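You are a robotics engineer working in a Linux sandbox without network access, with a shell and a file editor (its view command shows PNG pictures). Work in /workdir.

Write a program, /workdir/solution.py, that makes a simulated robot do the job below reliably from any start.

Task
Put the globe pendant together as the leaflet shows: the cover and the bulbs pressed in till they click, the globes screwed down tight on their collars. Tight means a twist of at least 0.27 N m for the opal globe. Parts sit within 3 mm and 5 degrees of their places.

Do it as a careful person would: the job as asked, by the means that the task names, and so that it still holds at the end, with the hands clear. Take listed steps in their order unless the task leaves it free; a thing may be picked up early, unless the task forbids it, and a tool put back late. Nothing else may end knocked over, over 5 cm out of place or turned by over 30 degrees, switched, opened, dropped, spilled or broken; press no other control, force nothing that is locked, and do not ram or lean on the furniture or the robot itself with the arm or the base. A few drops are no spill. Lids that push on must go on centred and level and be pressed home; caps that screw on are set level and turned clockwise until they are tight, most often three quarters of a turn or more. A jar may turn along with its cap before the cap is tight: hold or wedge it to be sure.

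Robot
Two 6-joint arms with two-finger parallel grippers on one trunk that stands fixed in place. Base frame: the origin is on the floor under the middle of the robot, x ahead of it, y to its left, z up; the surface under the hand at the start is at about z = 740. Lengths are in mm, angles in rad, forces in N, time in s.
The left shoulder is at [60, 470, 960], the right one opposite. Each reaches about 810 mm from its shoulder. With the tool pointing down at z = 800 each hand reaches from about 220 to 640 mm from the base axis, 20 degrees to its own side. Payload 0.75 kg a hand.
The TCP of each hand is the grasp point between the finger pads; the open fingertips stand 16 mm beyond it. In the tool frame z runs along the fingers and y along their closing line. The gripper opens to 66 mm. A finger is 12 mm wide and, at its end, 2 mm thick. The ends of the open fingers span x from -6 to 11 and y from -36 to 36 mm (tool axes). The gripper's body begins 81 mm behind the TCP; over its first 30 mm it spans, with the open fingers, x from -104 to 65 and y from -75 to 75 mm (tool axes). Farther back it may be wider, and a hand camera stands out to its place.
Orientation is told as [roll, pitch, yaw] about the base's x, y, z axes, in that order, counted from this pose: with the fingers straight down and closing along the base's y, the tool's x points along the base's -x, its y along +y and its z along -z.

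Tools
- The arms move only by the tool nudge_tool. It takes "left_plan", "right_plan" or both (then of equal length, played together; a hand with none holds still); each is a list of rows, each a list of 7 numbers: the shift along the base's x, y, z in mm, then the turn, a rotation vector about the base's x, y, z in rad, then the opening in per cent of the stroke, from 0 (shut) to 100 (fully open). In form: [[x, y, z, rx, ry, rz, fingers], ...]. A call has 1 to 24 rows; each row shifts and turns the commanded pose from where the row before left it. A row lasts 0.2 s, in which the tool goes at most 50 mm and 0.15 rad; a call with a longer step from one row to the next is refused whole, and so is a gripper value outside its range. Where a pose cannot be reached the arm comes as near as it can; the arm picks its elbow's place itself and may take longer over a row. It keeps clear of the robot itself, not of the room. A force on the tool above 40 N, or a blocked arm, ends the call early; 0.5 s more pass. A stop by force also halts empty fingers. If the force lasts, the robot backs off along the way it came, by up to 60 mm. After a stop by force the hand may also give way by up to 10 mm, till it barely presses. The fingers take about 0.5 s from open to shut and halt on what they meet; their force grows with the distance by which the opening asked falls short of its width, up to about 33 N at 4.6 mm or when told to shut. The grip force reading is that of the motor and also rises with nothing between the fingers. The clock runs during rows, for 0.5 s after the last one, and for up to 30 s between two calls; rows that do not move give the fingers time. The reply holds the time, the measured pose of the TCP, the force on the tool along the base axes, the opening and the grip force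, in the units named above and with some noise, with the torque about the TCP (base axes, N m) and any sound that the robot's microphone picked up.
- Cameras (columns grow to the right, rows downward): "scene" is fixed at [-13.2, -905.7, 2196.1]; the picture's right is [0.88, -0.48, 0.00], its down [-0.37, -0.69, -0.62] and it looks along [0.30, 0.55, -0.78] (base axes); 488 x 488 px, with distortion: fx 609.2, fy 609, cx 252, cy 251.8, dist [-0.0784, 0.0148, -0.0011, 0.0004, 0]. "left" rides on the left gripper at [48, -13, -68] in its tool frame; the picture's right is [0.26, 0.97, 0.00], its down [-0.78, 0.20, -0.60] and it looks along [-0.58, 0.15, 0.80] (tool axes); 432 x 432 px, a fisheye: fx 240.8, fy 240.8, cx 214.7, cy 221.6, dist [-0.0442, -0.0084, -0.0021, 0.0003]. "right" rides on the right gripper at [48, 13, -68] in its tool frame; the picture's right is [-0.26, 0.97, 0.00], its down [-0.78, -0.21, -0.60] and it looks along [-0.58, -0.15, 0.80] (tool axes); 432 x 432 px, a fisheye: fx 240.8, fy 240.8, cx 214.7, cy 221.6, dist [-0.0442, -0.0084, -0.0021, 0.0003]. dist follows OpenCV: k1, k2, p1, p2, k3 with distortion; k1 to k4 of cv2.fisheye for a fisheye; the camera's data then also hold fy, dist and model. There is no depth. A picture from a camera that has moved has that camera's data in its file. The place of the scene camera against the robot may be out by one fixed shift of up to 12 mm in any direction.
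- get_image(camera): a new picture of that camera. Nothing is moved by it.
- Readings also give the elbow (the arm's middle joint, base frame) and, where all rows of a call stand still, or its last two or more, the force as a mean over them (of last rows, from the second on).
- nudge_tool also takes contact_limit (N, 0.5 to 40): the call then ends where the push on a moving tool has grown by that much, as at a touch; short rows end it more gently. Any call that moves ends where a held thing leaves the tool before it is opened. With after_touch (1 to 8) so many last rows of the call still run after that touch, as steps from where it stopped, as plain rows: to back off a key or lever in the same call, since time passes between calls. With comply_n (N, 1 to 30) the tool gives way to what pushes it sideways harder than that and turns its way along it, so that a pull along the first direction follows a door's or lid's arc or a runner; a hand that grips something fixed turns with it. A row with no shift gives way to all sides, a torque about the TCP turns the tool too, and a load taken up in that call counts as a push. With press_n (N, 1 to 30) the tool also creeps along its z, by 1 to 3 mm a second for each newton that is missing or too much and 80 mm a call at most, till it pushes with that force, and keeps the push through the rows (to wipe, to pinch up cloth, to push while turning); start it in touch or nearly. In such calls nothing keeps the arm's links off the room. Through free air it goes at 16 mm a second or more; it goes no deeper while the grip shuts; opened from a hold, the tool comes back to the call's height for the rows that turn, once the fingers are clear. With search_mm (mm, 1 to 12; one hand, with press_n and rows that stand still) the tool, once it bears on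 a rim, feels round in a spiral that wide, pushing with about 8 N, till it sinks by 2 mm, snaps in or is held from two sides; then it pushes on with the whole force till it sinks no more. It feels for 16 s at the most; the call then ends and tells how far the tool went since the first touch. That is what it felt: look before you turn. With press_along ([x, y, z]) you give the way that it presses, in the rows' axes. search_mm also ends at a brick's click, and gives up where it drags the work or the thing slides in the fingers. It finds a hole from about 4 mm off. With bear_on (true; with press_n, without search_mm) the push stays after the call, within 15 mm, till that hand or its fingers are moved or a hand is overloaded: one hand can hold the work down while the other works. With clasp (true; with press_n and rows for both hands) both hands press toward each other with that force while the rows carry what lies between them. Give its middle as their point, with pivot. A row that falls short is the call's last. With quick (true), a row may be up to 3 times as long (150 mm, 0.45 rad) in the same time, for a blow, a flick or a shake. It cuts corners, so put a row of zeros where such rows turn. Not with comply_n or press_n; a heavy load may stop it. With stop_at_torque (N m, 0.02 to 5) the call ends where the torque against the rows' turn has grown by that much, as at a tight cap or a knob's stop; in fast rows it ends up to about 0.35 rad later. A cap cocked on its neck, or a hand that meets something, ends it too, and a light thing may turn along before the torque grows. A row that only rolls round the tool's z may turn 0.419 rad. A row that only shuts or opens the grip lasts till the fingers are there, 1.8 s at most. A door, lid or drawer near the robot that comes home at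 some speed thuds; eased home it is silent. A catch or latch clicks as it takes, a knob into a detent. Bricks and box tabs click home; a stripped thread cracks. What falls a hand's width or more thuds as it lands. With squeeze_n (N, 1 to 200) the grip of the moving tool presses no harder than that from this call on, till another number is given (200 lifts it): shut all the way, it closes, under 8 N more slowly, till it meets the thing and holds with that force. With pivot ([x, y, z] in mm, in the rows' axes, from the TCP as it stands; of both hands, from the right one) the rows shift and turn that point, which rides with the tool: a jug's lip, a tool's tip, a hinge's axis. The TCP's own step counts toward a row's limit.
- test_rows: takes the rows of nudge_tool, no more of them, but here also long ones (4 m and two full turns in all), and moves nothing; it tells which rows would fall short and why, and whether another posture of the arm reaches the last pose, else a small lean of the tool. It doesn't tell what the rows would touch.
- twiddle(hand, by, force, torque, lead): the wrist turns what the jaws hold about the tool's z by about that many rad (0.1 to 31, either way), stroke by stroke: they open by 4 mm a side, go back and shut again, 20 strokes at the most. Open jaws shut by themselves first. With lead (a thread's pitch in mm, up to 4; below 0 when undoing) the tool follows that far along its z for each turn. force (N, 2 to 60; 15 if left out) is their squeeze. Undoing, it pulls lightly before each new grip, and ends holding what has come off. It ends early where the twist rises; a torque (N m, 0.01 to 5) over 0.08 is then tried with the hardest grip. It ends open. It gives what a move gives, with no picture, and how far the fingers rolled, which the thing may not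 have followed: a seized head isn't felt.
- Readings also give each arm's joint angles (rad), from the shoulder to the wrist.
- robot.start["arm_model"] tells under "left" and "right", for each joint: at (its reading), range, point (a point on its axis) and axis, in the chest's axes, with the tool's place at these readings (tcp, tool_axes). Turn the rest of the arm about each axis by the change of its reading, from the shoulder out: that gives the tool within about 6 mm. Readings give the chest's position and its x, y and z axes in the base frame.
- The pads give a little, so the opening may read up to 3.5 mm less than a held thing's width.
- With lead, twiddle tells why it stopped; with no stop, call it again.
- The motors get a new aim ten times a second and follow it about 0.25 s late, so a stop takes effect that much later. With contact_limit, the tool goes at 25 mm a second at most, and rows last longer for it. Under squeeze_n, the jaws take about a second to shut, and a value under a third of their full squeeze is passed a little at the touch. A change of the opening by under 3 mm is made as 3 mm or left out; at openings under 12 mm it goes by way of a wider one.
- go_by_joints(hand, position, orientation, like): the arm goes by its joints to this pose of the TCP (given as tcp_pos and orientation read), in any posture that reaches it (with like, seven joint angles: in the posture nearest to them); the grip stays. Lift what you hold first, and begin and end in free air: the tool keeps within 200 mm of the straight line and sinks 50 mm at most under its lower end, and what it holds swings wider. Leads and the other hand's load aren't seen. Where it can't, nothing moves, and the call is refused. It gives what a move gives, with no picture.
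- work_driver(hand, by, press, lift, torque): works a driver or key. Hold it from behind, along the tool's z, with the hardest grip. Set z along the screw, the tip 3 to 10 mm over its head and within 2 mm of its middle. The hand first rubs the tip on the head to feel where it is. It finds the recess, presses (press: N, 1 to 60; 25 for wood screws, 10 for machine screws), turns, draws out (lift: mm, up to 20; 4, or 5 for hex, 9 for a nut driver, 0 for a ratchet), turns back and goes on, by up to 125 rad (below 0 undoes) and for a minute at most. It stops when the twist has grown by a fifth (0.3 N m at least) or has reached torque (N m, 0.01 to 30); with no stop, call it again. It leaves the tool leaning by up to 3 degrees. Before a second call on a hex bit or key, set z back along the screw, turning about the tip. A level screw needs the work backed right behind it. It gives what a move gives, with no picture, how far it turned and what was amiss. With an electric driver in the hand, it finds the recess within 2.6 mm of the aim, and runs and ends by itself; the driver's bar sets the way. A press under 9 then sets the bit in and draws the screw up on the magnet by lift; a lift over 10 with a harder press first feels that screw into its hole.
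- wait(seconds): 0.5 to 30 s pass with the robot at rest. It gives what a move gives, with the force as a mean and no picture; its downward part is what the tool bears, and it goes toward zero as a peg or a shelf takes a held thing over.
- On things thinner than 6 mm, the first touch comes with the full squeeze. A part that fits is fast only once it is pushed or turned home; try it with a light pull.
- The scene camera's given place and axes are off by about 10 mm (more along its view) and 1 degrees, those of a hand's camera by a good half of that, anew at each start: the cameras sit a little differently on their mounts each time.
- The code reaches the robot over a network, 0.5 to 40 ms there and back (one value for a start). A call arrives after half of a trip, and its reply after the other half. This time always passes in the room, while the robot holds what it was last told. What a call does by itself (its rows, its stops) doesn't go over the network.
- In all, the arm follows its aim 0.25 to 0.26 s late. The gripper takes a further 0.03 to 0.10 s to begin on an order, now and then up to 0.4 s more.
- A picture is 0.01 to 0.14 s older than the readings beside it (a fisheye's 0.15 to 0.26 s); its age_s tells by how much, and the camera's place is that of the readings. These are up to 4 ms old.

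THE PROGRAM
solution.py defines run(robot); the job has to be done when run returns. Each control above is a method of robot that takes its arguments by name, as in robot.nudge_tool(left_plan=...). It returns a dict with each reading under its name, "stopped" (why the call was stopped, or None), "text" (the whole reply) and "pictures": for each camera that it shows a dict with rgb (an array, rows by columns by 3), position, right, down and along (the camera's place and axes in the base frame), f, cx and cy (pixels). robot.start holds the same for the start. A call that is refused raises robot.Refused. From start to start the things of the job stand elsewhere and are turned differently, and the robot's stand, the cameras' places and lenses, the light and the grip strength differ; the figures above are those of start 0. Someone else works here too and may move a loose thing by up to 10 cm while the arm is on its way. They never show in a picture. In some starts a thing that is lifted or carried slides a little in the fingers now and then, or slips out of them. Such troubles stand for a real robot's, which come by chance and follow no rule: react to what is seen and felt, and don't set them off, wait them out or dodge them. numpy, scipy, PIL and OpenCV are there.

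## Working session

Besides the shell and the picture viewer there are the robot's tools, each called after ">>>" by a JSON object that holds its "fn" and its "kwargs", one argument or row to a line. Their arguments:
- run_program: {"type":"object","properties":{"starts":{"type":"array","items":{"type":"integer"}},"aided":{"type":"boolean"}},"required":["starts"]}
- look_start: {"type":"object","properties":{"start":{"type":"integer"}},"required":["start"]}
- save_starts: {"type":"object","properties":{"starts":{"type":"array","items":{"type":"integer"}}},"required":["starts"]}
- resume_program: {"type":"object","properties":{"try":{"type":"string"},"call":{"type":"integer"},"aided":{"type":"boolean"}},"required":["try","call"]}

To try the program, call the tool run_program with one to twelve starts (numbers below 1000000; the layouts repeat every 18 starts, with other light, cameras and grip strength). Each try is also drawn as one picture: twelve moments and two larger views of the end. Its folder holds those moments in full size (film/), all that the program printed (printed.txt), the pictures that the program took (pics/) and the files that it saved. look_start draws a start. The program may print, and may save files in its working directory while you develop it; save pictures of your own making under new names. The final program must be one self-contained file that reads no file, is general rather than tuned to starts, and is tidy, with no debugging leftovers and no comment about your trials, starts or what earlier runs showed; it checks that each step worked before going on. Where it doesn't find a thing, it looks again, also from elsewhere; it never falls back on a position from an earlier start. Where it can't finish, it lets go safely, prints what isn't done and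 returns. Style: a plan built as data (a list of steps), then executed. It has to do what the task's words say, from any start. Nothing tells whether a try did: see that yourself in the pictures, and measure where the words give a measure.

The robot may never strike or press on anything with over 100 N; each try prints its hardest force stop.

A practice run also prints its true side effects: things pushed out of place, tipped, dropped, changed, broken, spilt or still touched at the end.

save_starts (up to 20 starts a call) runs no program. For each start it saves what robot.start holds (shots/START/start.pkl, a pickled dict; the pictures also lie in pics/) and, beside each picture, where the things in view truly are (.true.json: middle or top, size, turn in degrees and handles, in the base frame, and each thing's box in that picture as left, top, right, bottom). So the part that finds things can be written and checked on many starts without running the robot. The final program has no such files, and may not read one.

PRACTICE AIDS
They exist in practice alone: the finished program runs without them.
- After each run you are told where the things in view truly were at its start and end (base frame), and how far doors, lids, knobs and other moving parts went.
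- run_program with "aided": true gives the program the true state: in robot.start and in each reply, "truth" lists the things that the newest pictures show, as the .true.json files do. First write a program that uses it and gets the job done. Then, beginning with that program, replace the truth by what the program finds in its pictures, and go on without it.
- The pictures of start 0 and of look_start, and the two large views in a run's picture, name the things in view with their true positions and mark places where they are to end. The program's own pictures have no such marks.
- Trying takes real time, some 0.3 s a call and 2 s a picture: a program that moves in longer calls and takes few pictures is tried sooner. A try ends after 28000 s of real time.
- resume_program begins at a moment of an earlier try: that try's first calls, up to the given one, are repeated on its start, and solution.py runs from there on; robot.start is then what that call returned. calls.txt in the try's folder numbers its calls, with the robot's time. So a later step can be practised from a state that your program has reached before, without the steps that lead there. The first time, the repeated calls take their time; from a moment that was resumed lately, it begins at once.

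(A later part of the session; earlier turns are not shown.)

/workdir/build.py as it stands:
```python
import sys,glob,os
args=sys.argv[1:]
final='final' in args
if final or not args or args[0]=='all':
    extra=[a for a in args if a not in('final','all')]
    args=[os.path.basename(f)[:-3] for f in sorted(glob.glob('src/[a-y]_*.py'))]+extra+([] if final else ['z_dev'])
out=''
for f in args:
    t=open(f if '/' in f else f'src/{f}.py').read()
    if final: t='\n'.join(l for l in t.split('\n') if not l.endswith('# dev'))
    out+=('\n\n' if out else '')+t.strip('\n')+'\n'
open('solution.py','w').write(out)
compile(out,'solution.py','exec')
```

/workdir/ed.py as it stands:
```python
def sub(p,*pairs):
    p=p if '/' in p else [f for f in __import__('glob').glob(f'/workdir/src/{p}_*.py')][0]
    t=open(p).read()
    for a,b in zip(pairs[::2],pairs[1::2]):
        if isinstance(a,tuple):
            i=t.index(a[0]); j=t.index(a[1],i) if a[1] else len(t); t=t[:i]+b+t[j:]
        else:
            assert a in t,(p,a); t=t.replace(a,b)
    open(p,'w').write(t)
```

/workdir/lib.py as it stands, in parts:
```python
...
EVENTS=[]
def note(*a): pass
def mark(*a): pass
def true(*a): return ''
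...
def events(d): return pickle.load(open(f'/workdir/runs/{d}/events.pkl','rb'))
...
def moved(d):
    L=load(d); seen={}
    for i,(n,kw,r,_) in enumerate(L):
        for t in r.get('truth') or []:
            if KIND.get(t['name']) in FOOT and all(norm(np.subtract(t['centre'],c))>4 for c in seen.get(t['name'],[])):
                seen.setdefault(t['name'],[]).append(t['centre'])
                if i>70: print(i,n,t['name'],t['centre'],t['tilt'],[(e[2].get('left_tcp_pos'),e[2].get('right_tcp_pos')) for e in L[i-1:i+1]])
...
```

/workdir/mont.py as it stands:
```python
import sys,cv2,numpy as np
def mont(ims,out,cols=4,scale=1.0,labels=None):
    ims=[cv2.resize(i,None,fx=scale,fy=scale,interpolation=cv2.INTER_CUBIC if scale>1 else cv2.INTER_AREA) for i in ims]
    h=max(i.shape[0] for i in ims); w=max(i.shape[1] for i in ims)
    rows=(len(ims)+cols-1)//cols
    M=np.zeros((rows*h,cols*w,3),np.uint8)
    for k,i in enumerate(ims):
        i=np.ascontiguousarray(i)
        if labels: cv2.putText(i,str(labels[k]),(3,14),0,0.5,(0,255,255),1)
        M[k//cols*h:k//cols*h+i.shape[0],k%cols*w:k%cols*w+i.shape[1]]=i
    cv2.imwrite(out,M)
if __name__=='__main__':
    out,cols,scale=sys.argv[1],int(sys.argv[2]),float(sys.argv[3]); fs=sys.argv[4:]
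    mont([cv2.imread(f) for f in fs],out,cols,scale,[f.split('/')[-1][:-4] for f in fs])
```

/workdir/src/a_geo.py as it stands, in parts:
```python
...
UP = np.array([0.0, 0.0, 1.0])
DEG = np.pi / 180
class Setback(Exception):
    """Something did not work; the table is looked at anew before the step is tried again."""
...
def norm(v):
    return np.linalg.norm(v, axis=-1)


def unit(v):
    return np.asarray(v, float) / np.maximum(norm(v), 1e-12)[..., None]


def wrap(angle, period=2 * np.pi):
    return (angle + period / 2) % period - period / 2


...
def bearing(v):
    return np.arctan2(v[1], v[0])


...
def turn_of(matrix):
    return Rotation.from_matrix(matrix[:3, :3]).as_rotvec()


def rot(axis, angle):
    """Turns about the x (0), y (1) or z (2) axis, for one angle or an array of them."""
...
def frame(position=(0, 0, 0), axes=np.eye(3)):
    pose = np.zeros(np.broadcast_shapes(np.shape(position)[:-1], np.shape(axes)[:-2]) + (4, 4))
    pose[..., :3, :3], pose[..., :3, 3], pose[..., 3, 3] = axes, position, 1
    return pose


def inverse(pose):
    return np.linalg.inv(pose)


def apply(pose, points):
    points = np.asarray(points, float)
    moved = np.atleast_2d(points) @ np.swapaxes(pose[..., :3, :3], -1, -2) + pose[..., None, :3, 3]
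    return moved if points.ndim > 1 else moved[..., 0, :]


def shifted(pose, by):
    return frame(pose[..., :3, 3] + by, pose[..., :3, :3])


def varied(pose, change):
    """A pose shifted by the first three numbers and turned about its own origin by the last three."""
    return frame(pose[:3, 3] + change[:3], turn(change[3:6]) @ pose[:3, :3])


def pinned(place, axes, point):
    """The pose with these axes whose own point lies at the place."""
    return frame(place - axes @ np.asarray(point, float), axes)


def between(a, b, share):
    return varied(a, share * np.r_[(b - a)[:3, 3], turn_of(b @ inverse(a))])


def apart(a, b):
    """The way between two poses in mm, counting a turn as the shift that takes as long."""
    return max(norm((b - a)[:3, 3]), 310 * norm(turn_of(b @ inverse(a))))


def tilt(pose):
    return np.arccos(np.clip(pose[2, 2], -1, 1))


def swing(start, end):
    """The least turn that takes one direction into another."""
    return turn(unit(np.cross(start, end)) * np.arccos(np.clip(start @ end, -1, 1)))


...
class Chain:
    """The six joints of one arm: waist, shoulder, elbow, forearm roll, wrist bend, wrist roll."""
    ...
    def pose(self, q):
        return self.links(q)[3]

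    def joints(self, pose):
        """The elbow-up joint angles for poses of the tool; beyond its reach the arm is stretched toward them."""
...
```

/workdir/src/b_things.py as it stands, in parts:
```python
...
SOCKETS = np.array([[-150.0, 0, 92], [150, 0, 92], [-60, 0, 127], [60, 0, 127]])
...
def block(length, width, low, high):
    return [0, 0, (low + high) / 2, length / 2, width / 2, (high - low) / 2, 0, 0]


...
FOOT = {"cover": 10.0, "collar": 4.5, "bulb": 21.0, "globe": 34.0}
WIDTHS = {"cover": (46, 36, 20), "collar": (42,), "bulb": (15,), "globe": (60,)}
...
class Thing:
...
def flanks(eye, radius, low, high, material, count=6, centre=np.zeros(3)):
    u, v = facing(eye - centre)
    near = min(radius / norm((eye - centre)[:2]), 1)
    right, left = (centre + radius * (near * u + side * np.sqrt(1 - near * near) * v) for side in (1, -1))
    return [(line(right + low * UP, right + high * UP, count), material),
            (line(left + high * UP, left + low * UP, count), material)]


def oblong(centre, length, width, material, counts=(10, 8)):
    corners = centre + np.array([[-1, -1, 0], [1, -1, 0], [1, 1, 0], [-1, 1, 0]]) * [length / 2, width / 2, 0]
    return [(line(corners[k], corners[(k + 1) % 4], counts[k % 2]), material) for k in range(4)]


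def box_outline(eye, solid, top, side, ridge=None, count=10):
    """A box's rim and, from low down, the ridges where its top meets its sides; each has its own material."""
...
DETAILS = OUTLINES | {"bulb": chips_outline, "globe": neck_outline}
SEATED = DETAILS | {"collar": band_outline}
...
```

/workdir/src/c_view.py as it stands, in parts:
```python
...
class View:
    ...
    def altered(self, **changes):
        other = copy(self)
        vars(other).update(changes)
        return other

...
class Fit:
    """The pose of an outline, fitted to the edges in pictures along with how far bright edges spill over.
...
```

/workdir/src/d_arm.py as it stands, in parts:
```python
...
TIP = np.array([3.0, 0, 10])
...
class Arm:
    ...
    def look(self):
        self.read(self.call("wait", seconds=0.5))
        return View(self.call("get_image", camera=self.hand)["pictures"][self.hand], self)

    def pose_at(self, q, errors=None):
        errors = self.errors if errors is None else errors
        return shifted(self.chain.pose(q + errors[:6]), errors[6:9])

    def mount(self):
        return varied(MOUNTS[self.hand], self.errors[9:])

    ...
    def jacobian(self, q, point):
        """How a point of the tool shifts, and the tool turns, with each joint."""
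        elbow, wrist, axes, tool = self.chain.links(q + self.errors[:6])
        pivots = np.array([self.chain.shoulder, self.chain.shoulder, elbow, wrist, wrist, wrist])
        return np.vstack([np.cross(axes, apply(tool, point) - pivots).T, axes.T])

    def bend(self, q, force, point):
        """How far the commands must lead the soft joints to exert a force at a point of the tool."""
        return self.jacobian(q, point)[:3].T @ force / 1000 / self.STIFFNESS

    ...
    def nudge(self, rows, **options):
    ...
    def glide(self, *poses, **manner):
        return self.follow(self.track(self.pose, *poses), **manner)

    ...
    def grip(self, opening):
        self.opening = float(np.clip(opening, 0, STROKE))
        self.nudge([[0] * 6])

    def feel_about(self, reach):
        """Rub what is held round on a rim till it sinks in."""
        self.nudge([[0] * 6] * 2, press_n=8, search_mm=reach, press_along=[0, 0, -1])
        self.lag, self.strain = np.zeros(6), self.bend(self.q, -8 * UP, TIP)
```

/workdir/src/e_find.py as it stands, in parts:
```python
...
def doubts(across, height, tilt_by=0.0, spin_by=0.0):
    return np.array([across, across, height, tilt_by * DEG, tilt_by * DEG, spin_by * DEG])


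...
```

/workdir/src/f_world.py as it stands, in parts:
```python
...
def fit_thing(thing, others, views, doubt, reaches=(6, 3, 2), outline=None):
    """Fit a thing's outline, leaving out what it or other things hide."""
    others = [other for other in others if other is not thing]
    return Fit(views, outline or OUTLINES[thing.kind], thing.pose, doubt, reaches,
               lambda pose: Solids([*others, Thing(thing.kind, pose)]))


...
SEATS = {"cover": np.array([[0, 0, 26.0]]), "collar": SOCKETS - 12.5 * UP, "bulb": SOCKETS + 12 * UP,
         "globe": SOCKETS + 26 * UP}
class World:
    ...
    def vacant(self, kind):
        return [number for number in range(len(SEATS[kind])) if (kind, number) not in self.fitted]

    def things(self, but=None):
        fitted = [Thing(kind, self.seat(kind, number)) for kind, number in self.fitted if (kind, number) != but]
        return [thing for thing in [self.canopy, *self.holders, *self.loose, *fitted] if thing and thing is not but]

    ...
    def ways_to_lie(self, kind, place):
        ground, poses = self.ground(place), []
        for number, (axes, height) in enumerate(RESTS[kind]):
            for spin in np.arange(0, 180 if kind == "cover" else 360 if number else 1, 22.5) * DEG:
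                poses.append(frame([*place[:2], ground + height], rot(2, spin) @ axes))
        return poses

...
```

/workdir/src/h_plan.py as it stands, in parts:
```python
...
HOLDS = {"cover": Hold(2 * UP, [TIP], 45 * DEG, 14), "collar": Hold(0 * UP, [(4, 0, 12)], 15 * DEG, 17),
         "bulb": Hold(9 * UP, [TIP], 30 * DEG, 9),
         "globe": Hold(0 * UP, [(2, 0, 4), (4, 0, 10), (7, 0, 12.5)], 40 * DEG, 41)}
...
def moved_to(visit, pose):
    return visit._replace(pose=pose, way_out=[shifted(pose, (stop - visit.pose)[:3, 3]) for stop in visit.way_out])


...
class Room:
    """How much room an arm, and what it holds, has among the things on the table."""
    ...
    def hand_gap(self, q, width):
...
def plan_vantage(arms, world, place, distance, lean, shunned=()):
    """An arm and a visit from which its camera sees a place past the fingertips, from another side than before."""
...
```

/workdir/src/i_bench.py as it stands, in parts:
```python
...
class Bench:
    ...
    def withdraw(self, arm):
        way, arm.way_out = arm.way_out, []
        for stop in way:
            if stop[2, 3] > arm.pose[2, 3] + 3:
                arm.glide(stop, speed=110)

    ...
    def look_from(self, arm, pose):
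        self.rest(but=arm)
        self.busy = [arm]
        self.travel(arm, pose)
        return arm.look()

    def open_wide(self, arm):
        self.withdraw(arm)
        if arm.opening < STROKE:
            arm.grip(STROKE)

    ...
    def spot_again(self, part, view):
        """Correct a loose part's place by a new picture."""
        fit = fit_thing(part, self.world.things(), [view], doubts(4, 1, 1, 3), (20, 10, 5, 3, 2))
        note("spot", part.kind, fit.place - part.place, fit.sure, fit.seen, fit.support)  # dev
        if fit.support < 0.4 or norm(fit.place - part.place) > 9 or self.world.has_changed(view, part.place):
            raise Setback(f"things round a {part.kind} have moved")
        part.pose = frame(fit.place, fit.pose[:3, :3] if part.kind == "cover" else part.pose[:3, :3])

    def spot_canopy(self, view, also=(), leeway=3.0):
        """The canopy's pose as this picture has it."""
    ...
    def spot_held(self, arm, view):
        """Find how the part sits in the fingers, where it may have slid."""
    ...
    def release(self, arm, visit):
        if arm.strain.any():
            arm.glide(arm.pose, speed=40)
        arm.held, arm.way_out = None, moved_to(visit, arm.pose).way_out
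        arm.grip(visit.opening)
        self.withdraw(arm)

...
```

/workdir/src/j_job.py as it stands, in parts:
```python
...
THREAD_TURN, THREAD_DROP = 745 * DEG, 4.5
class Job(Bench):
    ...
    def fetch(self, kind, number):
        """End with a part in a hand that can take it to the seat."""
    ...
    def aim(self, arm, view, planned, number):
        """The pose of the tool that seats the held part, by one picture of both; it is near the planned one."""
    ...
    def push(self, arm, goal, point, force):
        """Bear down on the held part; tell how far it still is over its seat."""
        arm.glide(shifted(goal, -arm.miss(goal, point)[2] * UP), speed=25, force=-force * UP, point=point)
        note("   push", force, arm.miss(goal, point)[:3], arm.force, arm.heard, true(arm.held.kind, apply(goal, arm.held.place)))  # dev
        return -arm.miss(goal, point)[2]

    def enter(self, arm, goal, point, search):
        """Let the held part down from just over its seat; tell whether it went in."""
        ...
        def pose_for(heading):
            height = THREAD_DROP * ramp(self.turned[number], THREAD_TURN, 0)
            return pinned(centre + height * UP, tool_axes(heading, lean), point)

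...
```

```bash
cd /workdir; cat > t0.py <<'E'
from ed import sub
sub('b','oblong(16 * UP, 380, 100, "shine", (40, 12)) + box_outline(eye, block(37.6, 27.6, 16, 29.8), "white", "sooty")','''oblong(16 * UP, 378.5, 98.5, "shine", (40, 12))
    curves += box_outline(eye, block(37.6, 27.6, 16, 29.8), "white", "sooty")''',
'flanks(eye, 10.3, -14, -1, "white", 8, top) + flanks(eye, 14.5,','flanks(eye, 10.2, -14, -1, "white", 8, top) + flanks(eye, 14,','9.6, 2.2','9.3, 2.2','u, v, 10.3, -1','u, v, 10.2, -1')
sub('d',("    def settle","    def grip"),'''    def creep(self, across, drop, point):
        """Take a short step without turning, with the waist's play taken up; tell by how much it fell short."""
        q, step = self.q, np.r_[across, -drop]
        waist, lag = self.jacobian(q, [0, 0, -Chain.HAND])[:3, 0], self.lag[0]
        way = np.sign(step @ waist) if abs(step @ unit(waist)) > 0.28 else lag
        self.nudge([[*(step + 0.8 * self.PLAY[0] * (way - lag) * waist), 0, 0, 0]])
        self.lag = np.r_[way, np.where(np.abs(self.q - q) > 0.004, np.sign(self.q - q), self.lag)[1:]]
        return step + self.miss(self.pose_at(q), point)[:3]

    def give(self, point):
        """How far the tool yields to a load of one newton."""
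        return self.jacobian(self.q, point)[2] @ self.bend(self.q, UP, point)

    def wind(self, short, point):
        """Reckon as strain what the hand has fallen short by, beyond what friction explains."""
        beyond = short * max(1 - 1.5 * self.give(point) / max(norm(short), 1e-6), 0)
        self.strain = self.strain + self.joints(shifted(self.pose, beyond)) - self.joints(self.pose)

    def settle(self, goal, point=TIP, across=0.5, height=1.5):
        """Creep down onto a pose from a little above it."""
        short = np.zeros(3)
        for _ in range(14):
            miss = self.miss(goal, point)
            if norm(miss[:2]) < across and -height < miss[2] < 1.5 * height:
                break
            short += self.creep(0.7 * np.clip(miss[:2], -5, 5), np.clip(-miss[2], -2, 3.5), point)
            if norm(short) > 6 + 6 * self.give(point):
                self.wind(short, point)
                break
        mark("settle", _, self.miss(goal, point), across, self.q, short)  # dev

    def lower(self, goal, point, force):
        """Go straight down to a pose's height, or till held up with about this force; tell how far is left."""
        short = np.zeros(3)
        while (left := -self.miss(goal, point)[2]) > 0.8 and -short[2] < (force + 1.5) * self.give(point):
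            short += self.creep((0, 0), min(left + 1, 2 * self.give(point)), point) * UP
            note("   lower", self.miss(goal, point)[:3], self.force)  # dev
        self.wind(short * (short[2] < 0), point)
        return left

    def relax(self):
        if self.strain.any():
            self.glide(self.pose, speed=50)

''','self.play, self.lag, self.strain = self.PLAY, np.zeros(6), np.zeros(6)','self.lag, self.strain = np.zeros(6), np.zeros(6)','self.play','self.PLAY',
'''        self.heard += str(reply.get("heard") or "")
''','''        self.heard += str(reply.get("heard") or "")
        if reply.get("heard"): note("HEARD", reply["heard"])  # dev
''')
sub('i',("    def spot_held","    def inspect"),'''    def spot_held(self, arm, view):
        """Find how the part sits in the fingers, where it may have slid or turned."""
        held, outline = arm.held, DETAILS[arm.held.kind]
        if not any(-6 < arm.width - width < 2 for width in WIDTHS[held.kind]):
            raise Setback(f"the {held.kind} has slipped")
        views = [view.altered(pose=arm.mount(), clear=view.lens, leniency=0.4)]
        doubt = np.r_[1.5, 0.5, 1.5, (1.5 + 3 * np.abs(held.axis) * (held.kind == "bulb")) * DEG]
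        old = Fit(views, outline, held.pose, 0.1 * doubt, (2,))
        fit = max((Fit(views, outline, held.pose, doubt, reaches) for reaches in ((3, 2), (10, 5, 3, 2))),
                  key=lambda fit: fit.sure)
        guesses = [fit.pose @ frame(axes=rot(2, np.pi / 2))] * (held.kind == "bulb" and not held.sure)
        if fit.support < 0.5:
            guesses += [varied(frame(TIP), [x, 0, z, 0, angle, 0]) @ frame(-TIP) @ held.pose
                        for x, z, angle in product((-8, -4, 0, 4), (-4, 0, 4, 8), np.arange(-3, 4) * 0.25)]
        for guess in guesses:
            other = Fit(views, outline, guess, doubt * [2, 1, 2, 1, 3, 1], (8, 5, 3, 2))
            fit = other if other.sure > max(fit.sure, old.sure + 0.08) else fit
        note("held", fit.place - held.place, turn_of(fit.pose @ inverse(held.pose)) / DEG, fit.support, old.hits, fit.hits, "w", arm.width)  # dev
        mark("held", held.kind, held.pose, fit.pose)  # dev
        slid = fit.support > 0.4 and fit.sure > 1.3 * old.sure
        share = 1 if slid else 0.5 * (apart(held.pose, fit.pose) < 16 and norm(fit.place - held.place) < 2)
        arm.held = Thing(held.kind, between(held.pose, fit.pose, share), fit.support if share else old.support)
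        return Thing(held.kind, arm.pose @ arm.held.pose)

''',
("        arm.glide(shifted(arm.way_out[0], 4 * UP), speed=110)","        if norm(arm.miss(visit.pose)"),'''        arm.glide(arm.way_out[0], speed=110)
        self.spot_again(part, arm.look())
        visit = moved_to(visit, part.pose @ inverse(held))
        arm.settle(shifted(visit.way_out[0], -4 * UP), across=1.2, height=5)
        arm.glide(between(visit.pose, visit.way_out[0], 0.25), speed=50)
        arm.settle(visit.pose, across=0.7, height=1.0)
''',
("    def lower","    def put_down"),'''    def release(self, arm, visit):
        arm.relax()
        arm.held, arm.way_out = None, moved_to(visit, arm.pose).way_out
        arm.grip(visit.opening)
        arm.glide(arm.way_out[0], speed=110)

''',
'''shifted(goal, 9 * UP), speed=80)
        arm.settle(shifted(goal, 5 * UP), across=1.5)
        self.lower(arm, shifted(goal, -2 * UP), arm.held.place)
''','''shifted(goal, 7 * UP), speed=80)
        arm.lower(shifted(goal, -2 * UP), arm.held.place, 2)
''','''        self.world.loose.append(part)
        self.spot_again''','''        self.world.loose.append(part)
        self.withdraw(arm)
        self.spot_again''')
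sub('j','''        arm.glide(arm.way_out[0], visits[0].pose, speed=60)
        arm.settle(visits[0].pose, across=1)
''','''        arm.glide(arm.way_out[0], shifted(visits[0].pose, 3 * UP), speed=60)
        arm.settle(visits[0].pose, across=1.2, height=2.5)
''','''        self.release(arm, visits[1])
''','''        self.release(arm, visits[1])
        self.withdraw(arm)
''','''np.zeros(len(SOCKETS))
''','''np.zeros(len(SOCKETS))
        self.in_doubt = None
''',
("    def aim","    def push"),'''    def aim(self, arm, view, planned, number):
        """The pose of the tool that seats the held part, by one picture of both; it is near the planned one."""
        kind = arm.held.kind
        seat = self.spot_canopy(view, [self.spot_held(arm, view)]) @ frame(SEATS[kind][number])
        axes = swing((planned @ arm.held.pose)[:3, 2], UP) @ planned[:3, :3]
        if kind in ("cover", "bulb"):
            axes = rot(2, wrap(bearing(seat[:, 0]) - bearing(axes @ arm.held.pose[:3, 0]), np.pi)) @ axes
        goal = pinned(seat[:3, 3], axes, arm.held.place)
        mark("aim", kind, number, seat, arm.pose, arm.held.pose)  # dev
        q = arm.joints(goal)
        if (arm.held.sure < 0.3 or apart(arm.pose_at(q), goal) > 1 or norm(turn_of(goal @ inverse(planned))) > 25 * DEG
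                or Room(arm, self.world.things()).hand_gap(q, arm.width) < -1):
            raise Setback(f"the {kind} has shifted too far in the fingers")
        return goal

''',
("    def enter","    def stroke"),'''    def enter(self, arm, goal, point, search):
        """Let the held part down from just over its seat; tell whether it went in."""
        kind = arm.held.kind
        depth = {"cover": 10, "collar": 10, "bulb": 5.5, "globe": 6.3}[kind]
        arm.settle(shifted(goal, (HOLDS[kind].rise + 2.5) * UP), point)
        note("   hover", arm.miss(goal, point)[:3], EVENTS[-1][2])  # dev
        if arm.lower(goal, point, 4) > depth and search:
            arm.feel_about(search)
            note("   SEARCH", arm.miss(goal, point)[:3], [l for l in REC.log[-1][2]["text"].split("\\n") if "touch" in l or "sank" in l], true(kind, apply(goal, arm.held.place)))  # dev
        return -arm.miss(goal, point)[2] < depth

    def press_home(self, arm, goal, point):
        goal = shifted(goal, -arm.miss(goal, point)[:3] * [1, 1, 0])
        for force in (9, 13, 16, 19, 22, 25, 28):
            if "snap" in arm.heard or self.push(arm, goal, point, force) < -6:
                break
        return "snap" in arm.heard

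    def is_seated(self, view, kind, number, height):
        """Whether a picture shows a part on its seat, or at most so high over it; the world takes note of it."""
        world = self.world
        seat = self.spot_canopy(view, leeway=6) @ frame(SEATS[kind][number])
        world.fitted = [other for other in world.fitted if other != (kind, number)]
        world.loose = [part for part in world.loose if part.kind != kind or norm(part.place - seat[:3, 3]) > 35]
        for doubt, reaches in (doubts(0.3, 4, 1, 2), (6, 3, 2)), (doubts(3, 4, 8, 8), (14, 8, 4, 2)):
            fit = max((fit_thing(Thing(kind, shifted(seat, rise * UP)), world.things(), [view.altered(leniency=0.4)],
                                 doubt, reaches, SEATED[kind]) for rise in (0, 4, 8, 12, 17)), key=lambda fit: fit.sure)
            off = fit.place - seat[:3, 3]
            note("CHECK", kind, number, off, "tilt", tilt(fit.pose) / DEG, fit.support, fit.seen, true(kind, seat[:3, 3]))  # dev
            if fit.support > 0.36 and norm(off[:2]) < 2.5 and -4 < off[2] < height + 3:
                world.fitted.append((kind, number))
                self.in_doubt = None
                return True
        if fit.support > 0.5:
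            world.loose.append(Thing(kind, fit.pose))
        return False

    def examine(self, kind, number, height):
        """Look at a seat from close by, with room left for whatever may be on it."""
        seat, world = self.world.seat(kind, number), self.world
        world.loose += [Thing(kind, shifted(seat, rise * UP)) for rise in (0, 15)]
        arm, visit = plan_vantage(self.arms, world, seat[:3, 3], 75 if kind == "globe" else 55, 35 * DEG)
        if not arm:
            raise Setback(f"there is no room to look at the {kind}")
        self.look_from(arm, visit.way_out[1])
        return self.is_seated(self.look_closely(arm, visit), kind, number, height)

    def check_seat(self, arm, kind, number, height):
        if not self.is_seated(arm.look(), kind, number, height) and not self.examine(kind, number, height):
            raise Setback(f"the {kind} does not sit right")

    def fit(self, kind, number):
        """Fetch a part and set it on its seat; press it home if it is one that clicks."""
        height = THREAD_DROP * (kind == "globe")
        if self.in_doubt == (kind, number):
            self.examine(kind, number, height)
        if (kind, number) in self.world.fitted:
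            return
        move = self.fetch(kind, number)
        arm, visit, self.in_doubt = move.arm, move.put, None
        goal = self.aim(arm, self.look_from(arm, visit.way_out[1]), visit.pose, number)
        for search in (0, 3, 5):
            self.withdraw(arm)
            arm.way_out, arm.heard = moved_to(visit, goal).way_out, ""
            arm.glide(between(*arm.way_out, 0.25 if kind == "collar" else 0.1), speed=80)
            goal = self.aim(arm, arm.look(), visit.pose, number)
            arm.way_out, foot = moved_to(visit, goal).way_out, apply(arm.held.pose, -FOOT[kind] * UP)
            arm.glide(arm.way_out[0], speed=60)
            if self.enter(arm, goal, foot, search) and (kind in ("collar", "globe") or self.press_home(arm, goal, foot)):
                break
            arm.relax()
        else:
            raise Setback(f"the {kind} did not go in")
        self.world.fitted.append((kind, number))
        self.turned[number], self.in_doubt = 0, (kind, number)
        self.release(arm, visit)
        self.check_seat(arm, kind, number, height)

''','''        self.withdraw(arm)
        self.check_seat(arm.look(), "globe", number)
''','''        self.withdraw(arm)
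        self.in_doubt = ("globe", number)
        self.check_seat(arm, "globe", number, 0)
''','arm.settle(pose_for(heading), point, across=0.7)','arm.settle(pose_for(heading), point, across=1.0, height=2.0)')
sub('i','''            self.open_wide(arm)
            arm.way_out = visit.way_out
            arm.glide(visit.way_out[0], visit.pose)
            views.append(arm.look())
''','''            views.append(self.look_closely(arm, visit))
''','''    def survey(self):''','''    def look_closely(self, arm, visit):
        self.open_wide(arm)
        arm.way_out = visit.way_out
        arm.glide(visit.way_out[0], visit.pose)
        return arm.look()

    def survey(self):''')
sub('f','''        choices = [self.ways_to_lie(kind, place) for place in places]
        choices += [[shifted(self.seat(kind, n), rise * UP) for rise in (0, 6, 12)] for n in self.vacant(kind)]
        fits = []
        for poses in choices:
''','''        fits = []
        for poses in (self.ways_to_lie(kind, place) for place in places):
''')
E
python3 t0.py; python3 build.py all; grep -v "^    " runs/012_start17/notes.txt | grep -B4 "get round"; python3 - <<'E'
from lib import *
print([e for e in events('012_start17') if e[0]=='settle'][6:8]); moved('012_start17')
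E
```

```text
119 STEP set collar 1 on
119 PICK right collar [ 605.9 -171.9  744.5] cost 1.61 lean 15->15 open 49.00
122 spot collar [-0.1  0.5 -0.3] 0.75 1.00 1.00
134 spot collar [-0.2  0.1 -0.2] 0.75 1.00 1.00
143 SETBACK the fingers did not get round the collar
[('settle', 131, 7, array([ 1.1,  0.6,  0.5, -0. , -0. ,  0. ]), array([0.8, 0.8, 2.5, 0. , 0. , 0. ]), array([ 0.5,  1. ,  0.8,  0.1,  1.1, -0.5]), array([0., 0., 0., 0., 0., 0.])), ('settle', 142, 7, array([-2.2,  0.9, -5.7,  0. ,  0. ,  0. ]), array([0.6, 0.6, 1. , 0. , 0. , 0. ]), array([ 0.5,  1.1,  0.8,  0.1,  1. , -0.5]), array([0., 0., 0., 0., 0., 0.]))]
76 nudge_tool terminal cover [404.0, -95.0, 770.0] 1 [([302.4, 419.5, 963.6], [412.2, -100.8, 764.8]), ([302.4, 419.5, 963.6], [409.8, -101.6, 785.2])]
77 nudge_tool terminal cover [413.0, -123.0, 833.0] 0 [([302.4, 419.5, 963.6], [409.8, -101.6, 785.2]), ([302.4, 419.5, 963.6], [418.0, -130.0, 847.5])]
80 nudge_tool terminal cover [396.0, -173.0, 870.0] 40 [(None, None), ([302.4, 419.5, 963.6], [396.5, -173.9, 881.2])]
81 nudge_tool terminal cover [485.0, -51.0, 855.0] 0 [([302.4, 419.5, 963.6], [396.5, -173.9, 881.2]), ([302.4, 419.5, 963.6], [482.4, -58.8, 864.0])]
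84 nudge_tool terminal cover [511.0, -52.0, 791.0] 1 [(None, None), ([302.4, 419.5, 963.6], [509.1, -59.8, 800.1])]
88 nudge_tool terminal cover [516.0, -50.0, 784.0] 1 [(None, None), ([302.4, 419.5, 963.5], [513.8, -58.4, 792.6])]
92 nudge_tool terminal cover [517.0, -51.0, 780.0] 2 [([302.4, 419.5, 963.5], [513.9, -58.6, 790.1]), ([302.4, 419.5, 963.5], [514.3, -59.4, 789.4])]
101 nudge_tool terminal cover [513.0, -53.0, 782.0] 0 [([302.4, 419.5, 963.5], [513.4, -59.7, 795.0]), ([302.4, 419.5, 963.5], [511.3, -61.4, 791.4])]
110 nudge_tool terminal cover [513.0, -52.0, 776.0] 0 [([302.4, 419.5, 963.5], [512.4, -58.4, 787.1]), ([302.4, 419.5, 963.5], [511.4, -59.6, 784.9])]
111 nudge_tool terminal cover [514.0, -51.0, 767.0] 0 [([302.4, 419.5, 963.5], [511.4, -59.6, 784.9]), ([302.4, 419.5, 963.5], [511.6, -59.6, 776.3])]
222 nudge_tool brass collar [600.0, -172.0, 761.0] 1 [([298.5, 422.3, 964.9], [604.0, -172.4, 759.1]), ([298.5, 422.3, 964.9], [600.9, -174.4, 775.3])]
223 nudge_tool brass collar [606.0, -170.0, 837.0] 1 [([298.5, 422.3, 964.9], [600.9, -174.4, 775.3]), ([298.5, 422.3, 964.9], [606.0, -171.8, 851.8])]
226 nudge_tool brass collar [518.0, -201.0, 917.0] 1 [(None, None), ([298.5, 422.2, 964.9], [518.0, -203.4, 931.1])]
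229 nudge_tool brass collar [516.0, -199.0, 850.0] 1 [(None, None), ([298.5, 422.2, 964.9], [515.7, -201.4, 863.7])]
230 nudge_tool brass collar [515.0, -201.0, 843.0] 0 [([298.5, 422.2, 964.9], [515.7, -201.4, 863.7]), ([298.5, 422.2, 964.9], [515.0, -203.3, 857.3])]
235 nudge_tool brass collar [514.0, -201.0, 837.0] 1 [([298.5, 422.2, 964.9], [517.3, -202.7, 853.7]), ([298.5, 422.2, 964.9], [514.7, -204.1, 851.0])]
243 nudge_tool brass collar [516.0, -201.0, 831.0] 0 [([298.5, 422.2, 964.8], [516.3, -203.7, 850.1]), ([298.5, 422.2, 964.8], [515.9, -203.8, 845.2])]
244 nudge_tool brass collar [515.0, -200.0, 826.0] 0 [([298.5, 422.2, 964.8], [515.9, -203.8, 845.2]), ([298.5, 422.2, 964.8], [515.6, -202.5, 840.6])]
245 nudge_tool brass collar [515.0, -201.0, 822.0] 2 [([298.5, 422.2, 964.8], [515.6, -202.5, 840.6]), ([298.5, 422.2, 964.8], [515.2, -203.6, 836.2])]
275 nudge_tool brass collar [357.0, 109.0, 764.0] 0 [([359.5, 105.0, 760.7], [298.1, -417.5, 971.1]), ([358.0, 105.9, 780.1], [298.1, -417.5, 971.2])]
276 nudge_tool brass collar [356.0, 108.0, 833.0] 0 [([358.0, 105.9, 780.1], [298.1, -417.5, 971.2]), ([357.8, 105.7, 848.5], [298.0, -417.5, 971.2])]
279 nudge_tool brass collar [515.0, 100.0, 915.0] 1 [(None, None), ([515.9, 99.2, 931.4], [298.0, -417.5, 971.2])]
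282 nudge_tool brass collar [516.0, 100.0, 848.0] 0 [(None, None), ([517.1, 98.5, 863.9], [298.0, -417.5, 971.2])]
283 nudge_tool brass collar [512.0, 99.0, 842.0] 1 [([517.1, 98.5, 863.9], [298.0, -417.5, 971.2]), ([514.1, 96.9, 858.1], [298.0, -417.5, 971.2])]
287 nudge_tool brass collar [514.0, 99.0, 838.0] 0 [(None, None), ([515.7, 97.0, 853.8], [298.0, -417.5, 971.2])]
292 nudge_tool brass collar [514.0, 100.0, 832.0] 4 [([516.3, 97.4, 850.9], [298.0, -417.5, 971.3]), ([515.1, 98.2, 847.8], [298.0, -417.5, 971.3])]
311 nudge_tool brass collar [513.0, 99.0, 820.0] 0 [([515.1, 99.4, 852.7], [297.9, -417.6, 971.5]), ([514.6, 97.0, 833.9], [297.9, -417.7, 971.5])]
400 nudge_tool brass collar [279.0, 7.0, 768.0] 0 [([278.8, 2.3, 760.0], [297.6, -417.2, 965.1]), ([279.0, 4.7, 783.3], [297.7, -417.2, 965.1])]
401 nudge_tool brass collar [279.0, 5.0, 834.0] 1 [([279.0, 4.7, 783.3], [297.7, -417.2, 965.1]), ([279.1, 2.8, 850.2], [297.7, -417.2, 965.2])]
404 nudge_tool brass collar [512.0, 105.0, 912.0] 1 [(None, None), ([513.0, 103.9, 927.6], [297.8, -417.3, 965.2])]
407 nudge_tool brass collar [514.0, 96.0, 848.0] 0 [(None, None), ([515.5, 94.2, 863.7], [297.8, -417.3, 965.2])]
424 nudge_tool brass collar [515.0, 99.0, 828.0] 0 [([515.7, 97.6, 843.8], [298.0, -417.3, 965.2]), ([515.9, 97.1, 843.2], [298.0, -417.3, 965.2])]
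428 nudge_tool brass collar [514.0, 103.0, 841.0] 1 [([515.9, 97.1, 843.3], [298.0, -417.3, 965.2]), ([515.6, 101.2, 855.8], [298.0, -417.3, 965.2])]
```

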